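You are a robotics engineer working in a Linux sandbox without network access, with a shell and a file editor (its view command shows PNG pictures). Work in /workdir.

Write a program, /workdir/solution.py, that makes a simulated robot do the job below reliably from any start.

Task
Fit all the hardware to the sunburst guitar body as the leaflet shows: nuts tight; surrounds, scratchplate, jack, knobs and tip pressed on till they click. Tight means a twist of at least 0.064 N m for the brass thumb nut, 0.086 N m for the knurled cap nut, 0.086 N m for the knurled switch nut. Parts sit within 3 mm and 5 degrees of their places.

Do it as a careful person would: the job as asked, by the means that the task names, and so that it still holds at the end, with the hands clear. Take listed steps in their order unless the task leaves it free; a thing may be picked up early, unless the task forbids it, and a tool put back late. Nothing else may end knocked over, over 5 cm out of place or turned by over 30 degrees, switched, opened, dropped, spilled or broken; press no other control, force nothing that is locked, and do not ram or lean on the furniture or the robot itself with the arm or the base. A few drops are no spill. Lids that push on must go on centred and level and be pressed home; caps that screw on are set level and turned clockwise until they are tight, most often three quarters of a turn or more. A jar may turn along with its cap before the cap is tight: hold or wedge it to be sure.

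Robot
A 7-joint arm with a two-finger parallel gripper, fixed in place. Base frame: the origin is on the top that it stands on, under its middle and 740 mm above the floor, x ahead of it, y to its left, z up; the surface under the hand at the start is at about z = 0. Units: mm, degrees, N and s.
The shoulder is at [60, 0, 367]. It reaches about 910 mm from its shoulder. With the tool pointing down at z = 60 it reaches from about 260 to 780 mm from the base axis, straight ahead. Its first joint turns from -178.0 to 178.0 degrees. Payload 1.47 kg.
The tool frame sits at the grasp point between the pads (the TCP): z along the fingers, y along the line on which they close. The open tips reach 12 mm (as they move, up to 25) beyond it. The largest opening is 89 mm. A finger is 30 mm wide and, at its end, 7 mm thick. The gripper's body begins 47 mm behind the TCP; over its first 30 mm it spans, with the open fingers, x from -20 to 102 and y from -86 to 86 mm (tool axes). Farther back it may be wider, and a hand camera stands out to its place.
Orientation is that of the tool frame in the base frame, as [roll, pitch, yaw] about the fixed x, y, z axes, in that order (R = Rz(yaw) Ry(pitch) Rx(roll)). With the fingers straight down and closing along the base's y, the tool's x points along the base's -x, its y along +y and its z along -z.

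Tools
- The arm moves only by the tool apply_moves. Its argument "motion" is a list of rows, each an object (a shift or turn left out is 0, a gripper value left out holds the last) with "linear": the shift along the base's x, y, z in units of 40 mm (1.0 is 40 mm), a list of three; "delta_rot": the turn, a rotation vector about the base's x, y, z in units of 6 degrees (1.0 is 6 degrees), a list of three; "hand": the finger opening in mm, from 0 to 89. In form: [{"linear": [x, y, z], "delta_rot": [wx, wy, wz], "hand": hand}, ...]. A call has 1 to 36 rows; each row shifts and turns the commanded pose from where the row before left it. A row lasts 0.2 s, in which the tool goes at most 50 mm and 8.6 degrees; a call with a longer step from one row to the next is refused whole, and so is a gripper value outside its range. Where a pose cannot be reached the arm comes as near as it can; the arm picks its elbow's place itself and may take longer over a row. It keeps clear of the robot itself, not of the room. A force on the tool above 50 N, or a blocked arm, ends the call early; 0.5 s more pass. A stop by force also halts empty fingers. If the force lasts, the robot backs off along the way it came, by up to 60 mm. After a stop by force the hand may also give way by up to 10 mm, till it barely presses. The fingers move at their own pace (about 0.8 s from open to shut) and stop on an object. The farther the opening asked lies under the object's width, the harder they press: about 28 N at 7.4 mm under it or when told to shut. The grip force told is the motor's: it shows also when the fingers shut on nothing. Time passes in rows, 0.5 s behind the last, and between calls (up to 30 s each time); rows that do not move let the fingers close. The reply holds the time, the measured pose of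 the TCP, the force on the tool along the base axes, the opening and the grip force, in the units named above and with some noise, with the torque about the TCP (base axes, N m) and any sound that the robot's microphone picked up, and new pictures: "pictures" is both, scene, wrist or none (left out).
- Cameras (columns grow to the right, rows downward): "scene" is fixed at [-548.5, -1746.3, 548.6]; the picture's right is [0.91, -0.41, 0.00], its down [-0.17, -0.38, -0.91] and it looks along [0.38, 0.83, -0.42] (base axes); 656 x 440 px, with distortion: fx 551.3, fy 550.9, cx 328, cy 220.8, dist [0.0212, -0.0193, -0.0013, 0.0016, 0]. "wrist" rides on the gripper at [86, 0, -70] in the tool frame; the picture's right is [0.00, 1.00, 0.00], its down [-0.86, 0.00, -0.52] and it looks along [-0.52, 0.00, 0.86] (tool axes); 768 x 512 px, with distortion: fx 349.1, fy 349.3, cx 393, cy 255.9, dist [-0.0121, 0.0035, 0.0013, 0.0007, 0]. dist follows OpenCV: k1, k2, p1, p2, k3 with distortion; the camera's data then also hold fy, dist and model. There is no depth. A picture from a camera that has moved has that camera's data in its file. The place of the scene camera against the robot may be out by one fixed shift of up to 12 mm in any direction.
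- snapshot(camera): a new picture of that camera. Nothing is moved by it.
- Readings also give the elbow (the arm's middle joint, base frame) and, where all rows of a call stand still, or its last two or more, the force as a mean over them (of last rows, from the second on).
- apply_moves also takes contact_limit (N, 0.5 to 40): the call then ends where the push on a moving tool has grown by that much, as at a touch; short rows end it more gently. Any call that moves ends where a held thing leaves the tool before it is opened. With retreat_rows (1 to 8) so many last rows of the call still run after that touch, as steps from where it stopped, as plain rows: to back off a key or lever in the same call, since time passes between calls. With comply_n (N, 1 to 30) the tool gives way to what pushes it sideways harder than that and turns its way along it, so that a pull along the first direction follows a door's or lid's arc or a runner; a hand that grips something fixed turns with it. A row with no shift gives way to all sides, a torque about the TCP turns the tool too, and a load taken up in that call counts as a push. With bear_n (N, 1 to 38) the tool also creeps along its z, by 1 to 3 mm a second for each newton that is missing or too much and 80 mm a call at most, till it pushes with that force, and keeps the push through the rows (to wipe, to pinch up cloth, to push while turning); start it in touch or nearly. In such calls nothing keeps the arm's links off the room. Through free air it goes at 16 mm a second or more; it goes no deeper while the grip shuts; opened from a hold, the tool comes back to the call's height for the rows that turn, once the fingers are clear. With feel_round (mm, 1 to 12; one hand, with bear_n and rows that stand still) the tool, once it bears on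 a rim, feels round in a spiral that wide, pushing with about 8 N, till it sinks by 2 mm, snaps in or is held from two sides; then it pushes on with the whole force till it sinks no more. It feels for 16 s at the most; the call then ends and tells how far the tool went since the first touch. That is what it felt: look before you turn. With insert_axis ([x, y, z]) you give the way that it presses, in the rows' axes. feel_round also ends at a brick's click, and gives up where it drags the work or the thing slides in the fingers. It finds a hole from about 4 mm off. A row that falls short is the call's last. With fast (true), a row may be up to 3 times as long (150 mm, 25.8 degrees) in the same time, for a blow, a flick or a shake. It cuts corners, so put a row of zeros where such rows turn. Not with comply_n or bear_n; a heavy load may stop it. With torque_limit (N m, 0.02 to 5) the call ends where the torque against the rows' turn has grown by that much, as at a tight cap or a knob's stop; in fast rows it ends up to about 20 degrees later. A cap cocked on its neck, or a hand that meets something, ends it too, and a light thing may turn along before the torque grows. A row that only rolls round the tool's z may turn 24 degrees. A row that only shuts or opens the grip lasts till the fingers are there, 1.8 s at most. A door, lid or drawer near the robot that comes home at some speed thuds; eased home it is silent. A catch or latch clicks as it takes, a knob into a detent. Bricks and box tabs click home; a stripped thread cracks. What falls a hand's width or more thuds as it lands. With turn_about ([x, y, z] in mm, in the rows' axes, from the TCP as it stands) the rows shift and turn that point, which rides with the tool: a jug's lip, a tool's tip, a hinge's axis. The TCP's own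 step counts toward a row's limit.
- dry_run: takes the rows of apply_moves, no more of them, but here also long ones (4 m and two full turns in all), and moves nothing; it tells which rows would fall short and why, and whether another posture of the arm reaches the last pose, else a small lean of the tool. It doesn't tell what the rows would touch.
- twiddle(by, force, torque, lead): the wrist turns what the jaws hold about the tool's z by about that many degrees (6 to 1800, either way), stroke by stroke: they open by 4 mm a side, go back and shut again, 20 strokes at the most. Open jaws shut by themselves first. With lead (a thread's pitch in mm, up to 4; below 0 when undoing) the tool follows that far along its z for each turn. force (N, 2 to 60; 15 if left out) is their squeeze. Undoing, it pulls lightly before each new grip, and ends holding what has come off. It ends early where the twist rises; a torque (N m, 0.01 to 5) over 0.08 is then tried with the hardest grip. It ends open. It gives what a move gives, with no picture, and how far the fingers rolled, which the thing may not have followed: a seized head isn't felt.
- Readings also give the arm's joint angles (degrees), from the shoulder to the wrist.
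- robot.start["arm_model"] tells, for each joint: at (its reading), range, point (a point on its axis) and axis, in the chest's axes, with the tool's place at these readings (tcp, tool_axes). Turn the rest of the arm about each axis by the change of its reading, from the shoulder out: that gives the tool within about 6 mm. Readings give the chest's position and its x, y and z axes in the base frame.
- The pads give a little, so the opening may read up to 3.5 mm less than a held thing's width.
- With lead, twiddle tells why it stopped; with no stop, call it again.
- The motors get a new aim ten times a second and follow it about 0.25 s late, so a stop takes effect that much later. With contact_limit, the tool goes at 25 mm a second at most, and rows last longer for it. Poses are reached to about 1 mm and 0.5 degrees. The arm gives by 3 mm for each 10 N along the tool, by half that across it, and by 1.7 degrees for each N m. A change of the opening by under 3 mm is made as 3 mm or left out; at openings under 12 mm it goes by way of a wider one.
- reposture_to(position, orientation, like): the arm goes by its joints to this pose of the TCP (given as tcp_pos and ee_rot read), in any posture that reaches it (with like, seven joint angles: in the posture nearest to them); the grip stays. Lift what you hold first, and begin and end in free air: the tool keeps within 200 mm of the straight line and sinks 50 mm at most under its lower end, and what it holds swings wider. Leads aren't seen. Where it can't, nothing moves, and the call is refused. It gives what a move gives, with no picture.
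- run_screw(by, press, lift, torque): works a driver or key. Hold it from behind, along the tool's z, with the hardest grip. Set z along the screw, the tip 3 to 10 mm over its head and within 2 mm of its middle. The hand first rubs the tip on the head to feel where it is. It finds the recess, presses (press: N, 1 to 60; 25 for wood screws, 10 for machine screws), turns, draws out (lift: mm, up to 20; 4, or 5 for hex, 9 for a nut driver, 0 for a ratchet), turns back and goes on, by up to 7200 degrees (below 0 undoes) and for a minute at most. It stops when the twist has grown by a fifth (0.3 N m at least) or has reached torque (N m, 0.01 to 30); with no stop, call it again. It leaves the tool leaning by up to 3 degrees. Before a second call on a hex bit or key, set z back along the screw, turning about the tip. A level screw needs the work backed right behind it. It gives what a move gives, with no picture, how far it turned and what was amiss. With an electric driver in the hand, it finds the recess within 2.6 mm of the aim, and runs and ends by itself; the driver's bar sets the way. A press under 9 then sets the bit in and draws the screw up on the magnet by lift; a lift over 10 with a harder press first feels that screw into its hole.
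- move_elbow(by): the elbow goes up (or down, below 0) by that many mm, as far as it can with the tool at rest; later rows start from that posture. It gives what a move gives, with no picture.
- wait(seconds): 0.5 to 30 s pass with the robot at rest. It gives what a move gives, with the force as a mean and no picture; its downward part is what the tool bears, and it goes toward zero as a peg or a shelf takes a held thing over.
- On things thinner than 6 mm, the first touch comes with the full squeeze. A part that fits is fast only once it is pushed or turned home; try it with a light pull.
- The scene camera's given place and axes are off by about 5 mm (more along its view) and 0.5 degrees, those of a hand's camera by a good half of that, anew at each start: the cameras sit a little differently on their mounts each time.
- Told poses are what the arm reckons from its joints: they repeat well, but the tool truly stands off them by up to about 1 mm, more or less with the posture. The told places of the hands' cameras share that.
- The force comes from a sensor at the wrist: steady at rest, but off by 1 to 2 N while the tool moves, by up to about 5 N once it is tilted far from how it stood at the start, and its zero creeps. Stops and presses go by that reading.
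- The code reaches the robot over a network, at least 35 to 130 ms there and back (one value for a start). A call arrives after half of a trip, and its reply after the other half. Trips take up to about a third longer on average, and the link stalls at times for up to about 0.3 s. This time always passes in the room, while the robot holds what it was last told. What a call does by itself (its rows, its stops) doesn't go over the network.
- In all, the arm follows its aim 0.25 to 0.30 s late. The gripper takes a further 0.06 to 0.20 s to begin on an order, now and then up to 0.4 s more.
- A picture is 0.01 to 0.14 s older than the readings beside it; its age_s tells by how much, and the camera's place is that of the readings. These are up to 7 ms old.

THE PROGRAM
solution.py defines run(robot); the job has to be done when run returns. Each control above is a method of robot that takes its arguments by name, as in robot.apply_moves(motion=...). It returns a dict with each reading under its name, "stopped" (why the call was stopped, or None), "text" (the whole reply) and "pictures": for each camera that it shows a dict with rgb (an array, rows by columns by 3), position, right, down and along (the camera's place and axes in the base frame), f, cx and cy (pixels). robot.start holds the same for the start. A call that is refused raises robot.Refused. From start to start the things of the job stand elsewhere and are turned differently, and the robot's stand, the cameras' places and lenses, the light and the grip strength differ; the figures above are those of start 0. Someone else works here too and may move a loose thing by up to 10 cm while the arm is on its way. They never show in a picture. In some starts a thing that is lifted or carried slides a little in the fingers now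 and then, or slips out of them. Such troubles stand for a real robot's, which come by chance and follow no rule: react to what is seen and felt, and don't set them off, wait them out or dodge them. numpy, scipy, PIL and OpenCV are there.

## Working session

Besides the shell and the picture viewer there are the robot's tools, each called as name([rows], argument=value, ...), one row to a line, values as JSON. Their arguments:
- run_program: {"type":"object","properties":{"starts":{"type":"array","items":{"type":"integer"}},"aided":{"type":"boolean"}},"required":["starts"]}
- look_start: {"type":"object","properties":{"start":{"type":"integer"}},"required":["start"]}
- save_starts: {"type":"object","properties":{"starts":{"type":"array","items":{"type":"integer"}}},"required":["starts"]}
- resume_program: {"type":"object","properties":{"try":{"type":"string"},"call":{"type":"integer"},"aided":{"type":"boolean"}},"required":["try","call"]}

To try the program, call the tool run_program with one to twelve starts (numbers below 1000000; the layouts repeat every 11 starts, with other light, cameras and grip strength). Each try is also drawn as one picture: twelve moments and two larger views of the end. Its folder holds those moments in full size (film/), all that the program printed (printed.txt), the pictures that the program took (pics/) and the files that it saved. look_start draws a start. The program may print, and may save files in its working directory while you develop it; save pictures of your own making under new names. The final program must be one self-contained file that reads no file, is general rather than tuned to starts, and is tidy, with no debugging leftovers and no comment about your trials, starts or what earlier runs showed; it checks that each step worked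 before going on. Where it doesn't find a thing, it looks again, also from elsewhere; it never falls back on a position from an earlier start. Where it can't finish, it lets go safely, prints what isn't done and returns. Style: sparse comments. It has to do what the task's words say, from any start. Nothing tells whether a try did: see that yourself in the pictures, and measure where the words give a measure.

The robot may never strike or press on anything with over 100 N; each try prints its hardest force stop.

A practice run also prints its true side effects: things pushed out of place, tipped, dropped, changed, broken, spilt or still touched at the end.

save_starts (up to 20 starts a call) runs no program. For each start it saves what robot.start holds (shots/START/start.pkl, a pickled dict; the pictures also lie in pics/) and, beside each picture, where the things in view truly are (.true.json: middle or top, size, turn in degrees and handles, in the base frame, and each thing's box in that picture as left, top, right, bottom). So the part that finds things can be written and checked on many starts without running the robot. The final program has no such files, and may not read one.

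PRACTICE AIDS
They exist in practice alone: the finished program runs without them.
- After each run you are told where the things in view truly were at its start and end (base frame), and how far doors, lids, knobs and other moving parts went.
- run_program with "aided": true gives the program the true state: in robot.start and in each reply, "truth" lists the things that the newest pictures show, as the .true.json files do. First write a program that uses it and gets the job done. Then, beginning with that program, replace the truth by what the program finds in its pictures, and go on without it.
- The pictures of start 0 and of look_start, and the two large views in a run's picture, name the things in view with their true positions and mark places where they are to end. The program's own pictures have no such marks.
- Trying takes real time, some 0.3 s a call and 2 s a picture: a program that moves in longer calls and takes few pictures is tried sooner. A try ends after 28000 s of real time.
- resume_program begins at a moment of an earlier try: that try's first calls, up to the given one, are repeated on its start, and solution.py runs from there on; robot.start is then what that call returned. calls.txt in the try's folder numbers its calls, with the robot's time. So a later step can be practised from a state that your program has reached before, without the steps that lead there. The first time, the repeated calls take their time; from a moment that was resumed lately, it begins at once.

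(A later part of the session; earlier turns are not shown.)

```bash
cd /workdir; wc -l src/*.py; cat dev/sh.sh; cat dev/ed.py; ls dev
```

```text
   268 src/a_geom.py
   149 src/b_vision.py
   168 src/c_models.py
    70 src/d_find.py
   278 src/d_search.py
   186 src/e_arm.py
   320 src/f_bench.py
   205 src/g_scout.py
   247 src/h_grips.py
   154 src/i_hand.py
   309 src/j_job.py
  2354 total
show(){ awk -v a="$2" -v b="$3" '$0~a{f=1} f{print} f&&$0~b{exit}' runs/$1/raw.txt | sed "s/'contact_limit': /cl/; s/np.float64//; s/ apply / /; s/\[ */[/g; s/  */ /g" | cut -c1-${4:-200}; }
summ(){ for s in "${@:2}"; do echo "--- $s"; grep '!!\|GONE\|^CK\|real time\|Error' runs/$1_start$s/out.txt | cut -c1-150 | awk '/^CK/{last=$0; next} {if(last){print last; last=""} print}' | head -${N:-16}; done; }
def sub(p, a, b, new):
    p='/workdir/src/'+p; s=open(p).read(); i=s.index(a); j=s.index(b,i) if b else len(s); open(p,'w').write(s[:i]+new+s[j:])
def rep(p, a, b):
    p='/workdir/src/'+p; s=open(p).read(); assert a in s, a; open(p,'w').write(s.replace(a,b))
_all.py
ba.py
base.py
build.py
cal0.pkl
cal1.pkl
cal10.pkl
cal2.pkl
cal3.pkl
cal4.pkl
cal5.pkl
cal6.pkl
cal7.pkl
cal8.pkl
cal9.pkl
cam.py
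common.py
ed.py
found0.pkl
found1.pkl
found10.pkl
found2.pkl
found3.pkl
found4.pkl
found5.pkl
found6.pkl
found7.pkl
found8.pkl
found9.pkl
found_bak
g2.pkl
guitar_fit.py
hooks.py
lib.py
mktruth.py
mon.sh
mon.txt
reach.pkl
sh.sh
src_030
src_032
src_034
src_035
src_036
src_036b
src_037
t_bar.py
t_insp.py
t_lost.py
t_plan.py
t_room.py
t_stock.py
t_travel.py
t_why.py
truth.pkl
truths.py
v1.py
v2.py
v3.py
v4.py
v5.py
v6.py
v7.py
x1.py
x10.py
x11.py
x12.py
x13.py
x14.py
x15.py
x2.py
x3.py
x4.py
x5.py
x6.py
x7.py
x8.py
x9.py
```

```bash
cd /workdir; cat src/h_grips.py
```

```text
# ---------------------------------------------------------------- choosing grips

LEANS = (-34, 70)
STEADY_RADIUS = 280  # nearer to the shoulder the folded arm can't turn a nut smoothly


class Grip:
    """The tool's pose in a part's frame. A skew grip turns the part by that much as it closes.

    Where the part is to be laid down anew, lean tells how to hold the tool then.
    """

    def __init__(self, kind, tool, opening, bite, cost, lean=0, skew=0):
        self.kind, self.tool, self.opening, self.bite, self.cost, self.lean, self.skew = kind, tool, opening, bite, cost, lean, skew

    def on(self, part):
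        tool = part.pose @ self.tool
        pivot = Pose(tool([0, 0, reach(self.opening)]))
        return pivot @ Pose(R=turn(Z, self.skew)) @ pivot.inv() @ tool


class Way:
    """Poses that lead from free air to a goal, the joint angles for the first, and the opening that there is room for."""

    def __init__(self, poses, joints, opening):
        self.poses, self.joints, self.opening, self.top, self.goal = poses, joints, opening, poses[0], poses[-1]


def finger_room(tool, boxes, cloud):
    """The fingers' gap to anything, and their gap to what stands beside them."""
    points = tool.local(cloud)
    points = points[(np.abs(points - [0, 0, 5]) < [30, boxes[:, 1, 1].max() + 12, 40]).all(1)]
    return min(box_gap(points, boxes), tool(box_corners(boxes))[:, 2].min()), box_gap(points - 5 * tool.R[2], boxes)


def layings(part, side, pitch, lean):
    """Leans of the tool for laying down a part that is gripped at this turn of the tool, with their costs; upright is best."""
    aims, most = [(pitch, min(part.kind.topple / 2, 20), 0)], LEANS[1]
    if part.kind.righting == BY_THE_ENDS:
        aims = [(pitch + (90 if side else -90), 12, 0)]
    elif part.kind.righting == END_OVER_END:
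        aims, most = [(pitch + 108, 4, 0)], 75
    elif part.pose.tilt > 135 and part.kind.two_faced:
        aims, most = [(wrap(pitch + way), 4, 0) for way in (72, -72)], 75
    elif part.pose.tilt > 115:
        aims += [(wrap(pitch + quarter), 12, 12) for quarter in (90, -90)]
    options = [(np.clip(aim + off * slack, LEANS[0], most), aim, slack, cost) for aim, slack, cost in aims for off in (0, 0.6, -0.6)]
    return [(laid, cost + 5 * abs(aim - laid) / slack + abs(laid) / 30) for laid, aim, slack, cost in options
            if abs(aim - laid) <= slack] + [(lean, 25)]


def holds(part, side, pitch, lean, plain):
    """Places of the pads on the part at this turn of the tool, the firmest first: (cost, tool, bite, lean for laying)."""
    kind, band, found = part.kind, part.kind.band, []
    middle, tip, R = band.line.mean(0), reach(band.width), pointing(side, pitch)
    depths = middle[2] - np.arange(kind.tips[0], kind.tips[1] + 0.1, 0.75) if plain else np.arange(-5.25, 11, 1.25)
    corners = box_corners(finger_boxes(band.width))
    lays = [(0, 0)] if plain else layings(part, side, pitch, lean)
    offsets, drop = (0, -4, 4, -8, 8, -12, 12), 2 if kind.topple < 40 else 7
    if kind.two_faced and part.pose.tilt > 135:
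        offsets, drop = offsets + (-13, -14), 11
    ups = vec(*[pointing(0, laid)[2] for laid, _ in lays])
    for offset, depth in itertools.product(kind.pinch[1:] if plain else offsets, depths):
        tool = Pose(middle + R @ (-offset, 0, depth - tip), R)
        line = tool.local(band.line)
        bites = (tip - line[:, 2])[(np.abs(line[:, 0]) < 13.5) & (line[:, 2] < tip - 0.2)]
        length = len(bites) * norm(band.line[1] - band.line[0])
        if length > 1 and bites.max() > min(2.5, 0.55 * norm(band.line[-1] - band.line[0])):
            falls = np.zeros(1) if plain else (tool.local(part.shape.points) @ ups.T).min(0) - (corners @ ups.T).min(0)
            costs = [(cost + 0.6 * max(fall + 1, 0), laid) for (laid, cost), fall in zip(lays, falls) if fall < drop]
            if costs:
                cost, laid = min(costs)
                found.append((cost - 0.7 * min(length, 7) - min(bites.max(), 5) + 0.15 * abs(offset), tool, bites.max(), laid))
    return sorted(found, key=lambda hold: hold[0])


def grips(part, cloud, plain):
    """Yields grips with room for the fingers, the best first. Plain grips are those for fitting it."""
    band, queue, order = part.kind.band, [], itertools.count()
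    cloud = cloud[np.linalg.norm(cloud - part.centre, axis=1) < part.shape.radius + 70]
    slides = {band.slide * share * side for share in (0, 0.5, 1) + (1.4, 1.8) * (not plain) for side in (1, -1)}
    skews = (0, 12, -12, 24, -24, 36, -36) if band.slide > 5 and not plain else (0,)
    pitches = part.kind.pinch[:1] if plain else range(-180, 180, 5 if 50 < part.pose.tilt < 130 else 10)
    for side, pitch in itertools.product(band.sides, pitches):
        R = part.pose.R @ pointing(side, pitch)
        yaw, lean = facing(R)
        if LEANS[0] - 1 < lean < LEANS[1] + 1 and abs(R[2, 1]) < (0.6 if part.kind.period else 0.26):
            options = holds(part, side, pitch, lean, plain)
            for slide, skew in itertools.product(slides, skews) if options else ():
                base = abs(wrap(yaw - azimuth(part.centre))) / 70 + abs(lean) / 30 + 12 * abs(R[2, 1]) + 0.08 * abs(slide) + 0.4 * abs(skew)
                heapq.heappush(queue, (base + options[0][0], next(order), base, options, turn(Z, side) @ X * slide, skew))
    while queue:
        _, _, base, options, *place = heapq.heappop(queue)
        if isinstance(options, Grip):
            yield options
            continue
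        (shift, skew), best = place, None
        span = band.width / math.cos(math.radians(skew)) + 30 * math.tan(math.radians(abs(skew)))
        for cost, tool, bite, laid in options:
            if best and base + cost > best.cost:
                break
            for margin, extra in ((4.5, 0), (2.5, 3)):
                grip = Grip(part.kind, tool.shifted(shift), span + 2 * margin, bite, base + cost + extra, laid, skew)
                if grip.opening < 89:
                    gap, beside = finger_room(grip.on(part), finger_boxes(grip.opening, band.width), cloud)
                    grip.cost += 1.5 * max(4 - beside, 0)
                    if gap > 0.55 and beside > 1.2 and (not best or grip.cost < best.cost):
                        best = grip
        if best:
            heapq.heappush(queue, (best.cost, next(order), 0, best))


def pinches(part, cloud):
    """Yields makeshift grips from straight above, across any piece of the part that leaves room for the fingers."""
    skin, options = part.skin, []
    top = skin[:, 2].max()
    cloud = cloud[np.linalg.norm(cloud - part.centre, axis=1) < part.shape.radius + 70]
    for yaw, bite in itertools.product(range(0, 360, 10), (2.3, 4, 6, 8.5)):
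        R = pointing(yaw)
        along, across, _ = (skin @ R).T
        for middle in np.arange(along.min() - 10, along.max() + 10, 2.5):
            between = np.abs(along - middle) < 15
            x, y = vec(along, across)[:, between & (skin[:, 2] > top - bite)]
            if len(y) > 5 and max(np.ptp(across[between]) - 1.5, 8) < np.ptp(y) < 81:
                width, askew = np.ptp(y), abs(x[y < y.min() + 1].mean() - x[y > y.max() - 1].mean())
                tool = Pose(R @ (middle, y.min() + width / 2, 0) + Z * (top - bite + reach(width)), R)
                cost = askew + 0.1 * abs(middle - along.mean()) - bite + abs(wrap(yaw - azimuth(part.centre))) / 70
                options += [(cost, tool, width, bite)] * bool(askew < 0.3 * width)
    for cost, tool, width, bite in sorted(options, key=lambda option: option[0]):
        gap, beside = finger_room(tool, finger_boxes(width + 5, width), cloud)
        if gap > 0.55 and beside > 1.2:
            yield Grip(part.kind.pinched(width), part.pose.inv() @ tool, width + 5, bite, cost)


class Planner(Scout):
    shifts, sought = 0, None

    def way_down(self, tool, opening, cloud, margin=4., detours=False):
        """The way to the tool's pose: straight down or, with detours, in from one side; None if there is none."""
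        boxes, bulk = hand_boxes(opening), self.bulk()
        high = cloud[cloud[:, 2] > tool.p[2] + 8]

        def free(pose):
            return (min(box_gap(pose.local(cloud), boxes), pose(box_corners(boxes))[:, 2].min()) > margin
                    and self.hand_gap(pose, opening, high, -20) > margin)

        if not free(tool) or self.stance(tool) is None:
            return None
        asides = [turn(Z, azimuth(tool.p) + side) @ X * far for far in (25, 55) for side in (0, 45, -45, 90, -90, 135, -135, 180)]
        for aside in [0 * X] + asides * detours:
            rises = (rise for rise in range(55, 200, 15) if self.hand_gap(tool.shifted(aside + Z * rise), opening, bulk) > 24)
            poses = [tool.shifted(aside + Z * next(rises, 90)), tool]
            if aside.any():
                poses[1:1] = tool.shifted(aside + Z * 28), tool.shifted(Z * 28)
            if self.easel_gap(poses[0], opening) > 22 and all(
                    free(a.shifted((b.p - a.p) * share)) for a, b in zip(poses, poses[1:]) for share in (0, 0.25, 0.5, 0.75)):
                joints = self.stance(*poses)
                if joints is not None:
                    return Way(poses, joints, opening)
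        return None

    def way_to_seat(self, seat, tool, body=None):
        """The way that brings a part to its seat, in the best of its turns. The tool's pose is given in the part's frame."""
        body, kind = body or self.body, seat.kind
        place, opening = body @ seat.place, kind.band.width + (4 if kind.name == 'battery' else 9)
        if seat.thread and norm((place.p - SHOULDER)[:2]) < STEADY_RADIUS:
            return None
        cloud, options = self.cloud(place.p, 330, body=body), []
        boxes = finger_boxes(opening, kind.band.width)
        for spin in range(0, 360, kind.period or 15):
            goal = Pose(place.p + Z * seat.drop, place.R @ turn(Z, spin)) @ tool
            sweep = [Pose(goal.p, turn(Z, a) @ goal.R) for a in np.unique(np.linspace(-1.1, 1.1, 5) * seat.sweep)]
            beside = min(finger_room(pose, boxes, cloud)[1] for pose in sweep)
            if beside > 1.2:
                options.append((abs(wrap(facing(goal.R)[0] - azimuth(place.p))) / 50 + max(5 - beside, 0), goal, sweep))
        with self.holding(Part(kind, tool.inv())):
            for _, goal, sweep in sorted(options, key=lambda option: option[0]):
                way = self.way_down(goal, opening, cloud)
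                if way and all(self.hand_gap(pose, opening, self.fixed, -20) > 5 and self.stance(pose) is not None for pose in sweep):
                    return way
        return None

    def way_to_press(self, point, opening, body=None):
        """The way that sets the fingertips on that point of the guitar; open fingers stand across the guitar."""
        body = body or self.body
        cloud = self.cloud(point, 330, body=body)
        yaws = body.yaw + np.arange(0, 360, 180 if opening else 30)
        for yaw in sorted(yaws, key=lambda yaw: abs(wrap(yaw - azimuth(point)))):
            way = self.way_down(Pose(point + Z * reach(opening), pointing(yaw)), opening, cloud)
            if way:
                return way
        return None

    def picks(self, part, plain, makeshift=False):
        """Yields grips on the part, the best first, each with the way to it."""
        cloud = self.cloud(part.centre, 330, part)
        options = pinches(part, cloud) if makeshift else grips(part, cloud, plain or part.kind.righting == SIDEWAYS)
        for grip in options if part.pose.tilt < 1 or not plain else ():
            way = self.way_down(grip.on(part), grip.opening, cloud, detours=True)
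            if way:
                yield grip, way

    def clear_spots(self, part):
        """Free places on the bench that the arm reaches with ease: near ones first, unless shifting hasn't helped so far."""
        spots = plane(self.frame, (-350, 520), (-330, 240), 0, 20).reshape(-1, 3)
        radius = np.linalg.norm((spots - SHOULDER)[:, :2], axis=1)
        spots = spots[(radius > 280) & (radius < 600) & [abs(azimuth(spot)) < 112 for spot in spots]]
        areas = [LEADS] + [LANE] * (part.kind.upright is not self.sought)
        cloud = np.vstack([self.cloud(SHOULDER, 800, part)] + [self.frame(level(inside(area, 8), 0)) for area in areas])
        room = cKDTree(cloud[:, :2]).query(spots[:, :2])[0] - part.shape.radius * (1.7 if part.kind.righting == END_OVER_END else 1)
        cost = (np.abs(np.linalg.norm(spots - part.centre, axis=1) - 100 * max(self.shifts - 1, 0)) + 12 * np.maximum(55 - room, 0)
                + 3 * np.maximum(220 - cKDTree(self.easel[:, :2]).query(spots[:, :2])[0], 0))
        return [spots[n] for n in np.argsort(cost) if room[n] > 28]

    def way_to_spot(self, part, held, lean):
        """The way for laying the part down on a free place. Held is the same part as it sits in the tool's frame."""
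        width, sideways = held.kind.band.width, held.kind.righting == SIDEWAYS
        with self.holding(held):
            for spot in self.clear_spots(part)[:80:4]:
                cloud = self.cloud(spot, 330, part)
                for roll in (90, -90, 45, -45, 0, 135, -135):
                    R = pointing(azimuth(spot) + roll, lean)
                    tool = Pose(R=turn(R @ held.pose.R @ Y, 53 * sideways) @ R)
                    laid = Part(held.kind, tool @ held.pose)
                    lowest = min(laid.foot, tool(box_corners(finger_boxes(width)))[:, 2].min())
                    tool = tool.shifted(spot - laid.centre * [1, 1, 0] - Z * lowest)
                    way = self.way_down(tool, *(width + 6, cloud, 0) if sideways else (min(width + 18, 89), cloud, 6))
                    if way:
                        return way
        return None

    def riders(self, part):
        """The loose parts that lie on this one."""
        return [other for other in self.loose if other is not part and other.centre[2] > part.centre[2]
                and sum(part.shape.holds(part.pose.local(other.skin - Z * depth)).sum() for depth in (2, 4, 6, 9, 12)) > 8]

    def neighbours(self, part):
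        tree = cKDTree(part.skin[:, :2])
        gaps = [(tree.query(other.skin[:, :2])[0].min(), other) for other in self.loose if other is not part]
        return [other for gap, other in sorted(gaps, key=lambda pair: pair[0]) if gap < 25]

    def plan_shift(self, part, makeshift=False):
        """A grip, and the way to it, with which the part can be laid down elsewhere."""
        picks = itertools.islice(self.picks(part, False, makeshift), 30)
        return next(((grip, way) for grip, way in picks if self.way_to_spot(part, Part(grip.kind, grip.tool.inv()), grip.lean)), None)
```

```bash
cd /workdir; cat src/i_hand.py
```

```text
# ---------------------------------------------------------------- taking, carrying and laying down

class Handler(Planner):
    nudges = 0

    def go(self, way):
        arm = self.arm
        if not self.travel(way.top, way.joints) or (np.abs(arm.joints - way.joints).max() > 15 and self.leeway(arm.joints, way.poses) < -12):
            self.dead_ends.append(way.joints)
            self.check_grip()
            raise Setback('the way is barred')
        self.check_grip()

    def descend(self, way, goal, force=4., beyond=0.):
        """Follows the way to a goal near its own, or till it meets something; tells how far above the goal it ends."""
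        arm = self.arm
        poses = [Pose(pose.p + goal.p - way.goal.p, goal.R) for pose in way.poses[1:-1]]
        if arm.pose.p[2] > goal.p[2] + 12:
            poses.append(goal.shifted(Z * 9))
        if not poses or arm.move(*poses, stride=5, contact_limit=force + 2):
            arm.touch(goal.shifted(-Z * beyond), force)
        return arm.pose.p[2] - goal.p[2]

    def leave(self, way):
        """Goes back along the way, from wherever on it the tool is. What doesn't come along is let go."""
        arm, here = self.arm, self.arm.pose
        offset = (here.p - way.goal.p) * [1, 1, 0] * (norm((here.p - way.goal.p)[:2]) < 12)
        poses = [Pose(pose.p + offset, here.R) for pose in way.poses[-2::-1] if pose.p[2] > here.p[2] - 1]
        if not poses or arm.move(*poses, stride=5, contact_limit=8):
            return self.check_grip()
        self.check_grip()
        held = self.held
        if held:
            self.lose()
            arm.hand(way.opening)
        arm.lift(way.top.p[2], 25)
        if held:
            raise Setback(f'the {held.kind.name} is stuck')

    def take(self, part, grip, way):
        arm, width = self.arm, grip.kind.band.width
        arm.hand(grip.opening)
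        self.go(way)
        view, others = arm.look(), [(other.shape, other.pose) for other in self.things(part)]
        if len(view.outline(part.shape, part.pose, others)[0]) > 25:
            pose, score = fit(part.shape, part.pose, [view], (7, 5, 3, 2), PLANAR, others, (1.,) * 6)
            if score < 0.5 * part.score or norm(pose.p - part.pose.p) > 4:
                raise Setback(f'the {part.kind.name} is no longer there')
            part.pose = pose
        goal = grip.on(part)
        self.fumbles.append(part.centre)
        if self.descend(way, goal, beyond=1.5 * (part.kind.tips[0] < 0 and part.pose.tilt < 1)) > max(grip.bite - 2, 2):
            self.leave(way)
            raise Setback(f'the fingers met something above the {part.kind.name}')
        miss = goal.local(arm.pose.p) * [1, 0, 1]
        arm.hand(width - 8)
        if not width - 5 < arm.width < width + 3.5:
            arm.hand(grip.opening)
            self.leave(way)
            raise Setback(f'the fingers missed the {part.kind.name}')
        self.fumbles.pop()
        self.loose.remove(part)
        self.held = Part(grip.kind, grip.tool.inv().shifted(-miss))
        self.leave(way)

    def lay(self, lean):
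        """Lays the held part on a free place. One that is set on its edge there falls over as the fingers draw back."""
        arm, held = self.arm, self.held
        part = Part(held.kind.proper, arm.pose @ held.pose)
        way = self.way_to_spot(part, held, lean)
        if not way:
            raise GiveUp(f'there is no room for the {held.kind.name}')
        self.go(way)
        self.descend(way, way.goal, 3, beyond=3)
        self.check_grip()
        part.pose, part.merit, self.held = arm.pose @ held.pose, SURE, None
        self.loose.append(part)
        arm.hand(way.opening)
        if held.kind.righting == SIDEWAYS:
            arm.touch(arm.pose.shifted(unit(part.pose.R @ X * [1, 1, 0]) * 24 + Z * 3), 8)
        elif lean > LEANS[1]:
            arm.touch(arm.pose.shifted(-50 * arm.pose.axis), 8, 5)
        arm.lift(way.top.p[2])

    def nudge(self, part):
        """Pushes a part along toward the open with the shut fingertips."""
        arm, skin, cloud, boxes = self.arm, part.skin, self.cloud(part.centre, 330, part), finger_boxes(0)
        standing = cKDTree(cloud[cloud[:, 2] > part.foot + 2, :2])

        def room(ahead):
            return sum(np.minimum(standing.query(skin[::5, :2] + ahead[:2] * far)[0], 12).mean() for far in (8, 16, 24, 32))

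        aheads = sorted((turn(Z, side) @ X for side in range(0, 360, 15)), key=room, reverse=True)
        for ahead, share, aside, roll in itertools.product(aheads[self.nudges % 3:], (0.25, 0.7), (0, 5, -5), range(-90, 90, 45)):
            point = vec(*part.centre[:2], part.foot + share * np.ptp(skin[:, 2]) + reach(0)) + np.cross(Z, ahead) * aside
            R = pointing(azimuth(point) + (heading(ahead) + roll - azimuth(point) + 90) % 180 - 90)
            behind = (Pose(point - ahead * back, R) for back in itertools.count(8, 2))
            start = next(pose for pose in behind if box_gap(pose.local(skin), boxes) > 2.5)
            way = (all(finger_room(start.shifted(ahead * far), boxes, cloud)[0] > 1 for far in range(0, 37, 6))
                   and self.hand_gap(start.shifted(ahead * 36), 0, cloud, -20) > 4 and self.way_down(start, 0, cloud))
            if way:
                self.nudges, self.lost = self.nudges + 1, part.centre
                self.loose.remove(part)
                self.fallen.append(part.kind.upright)
                arm.hand(0)
                self.go(way)
                if self.descend(way, start) < 3:
                    arm.touch(arm.pose.shifted(ahead * 36), 7)
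                return arm.lift(way.top.p[2])

    def shift(self, *parts):
        """Lays the first of these parts that can be gripped on a free place, as upright as can be."""
        for makeshift, part in itertools.product((False, True), parts):
            if self.plan_shift(part, makeshift):
                part = part if part is self.seen else self.inspect(part)
                plan = part and self.plan_shift(part, makeshift)
                if not plan:
                    raise Setback('a part has moved')
                self.fallen += [part.kind.upright] * makeshift
                self.take(part, *plan)
                return self.lay(plan[0].lean)
        self.nudge(parts[0])
        raise Setback(f'the fingers have no room at the {parts[0].kind.name}')

    def fetch(self, seat):
        """Takes a part for the seat in a plain grip, and gives the way to the seat. What hinders is laid aside first."""
        misfits, self.sought = 0, seat.kind
        for count in range(8):
            part = self.locate(seat.kind)
            riders, grip = self.riders(part), None
            for grip, way in itertools.islice(() if riders or part.kind.righting else self.picks(part, True), 12):
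                onward = self.way_to_seat(seat, grip.tool)
                if onward:
                    self.take(part, grip, way)
                    return onward
            misfits += bool(grip)
            self.shifts = count + 2 * misfits
            if misfits == 3:
                raise OutOfReach(f'the place of the {seat.kind.name} is out of reach')
            self.shift(*riders or [part] + self.neighbours(part))
        raise Setback(f'the {seat.kind.name} does not lie right')

    def see_held(self, view):
        """Finds how the part sits in the fingers; tells whether that is still about as it was taken."""
        held, tool = self.held, self.arm.pose
        free = np.kron(np.eye(2), tool.R.T)[[0, 1, 2, 4, 5] if held.kind.period else [0, 1, 2]]
        slides = [(0 * Z, 1)] + [(Z * z, 1.3) for z in (3, 6, 9)] + [(X * x, 1.1) for x in (-6, 6) if held.kind.period]
        found = [(*fit(held.shape, tool @ held.pose.shifted(slide), [view], (6, 4, 3, 2, 2), free, stiffness=(2, 2, 12, 15, 15, 15)), doubt)
                 for slide, doubt in slides]
        pose, score, _ = max(found, key=lambda fitted: fitted[1] / fitted[2])
        held.pose, held.score = tool.inv() @ pose, score
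        return score > 0.15
```

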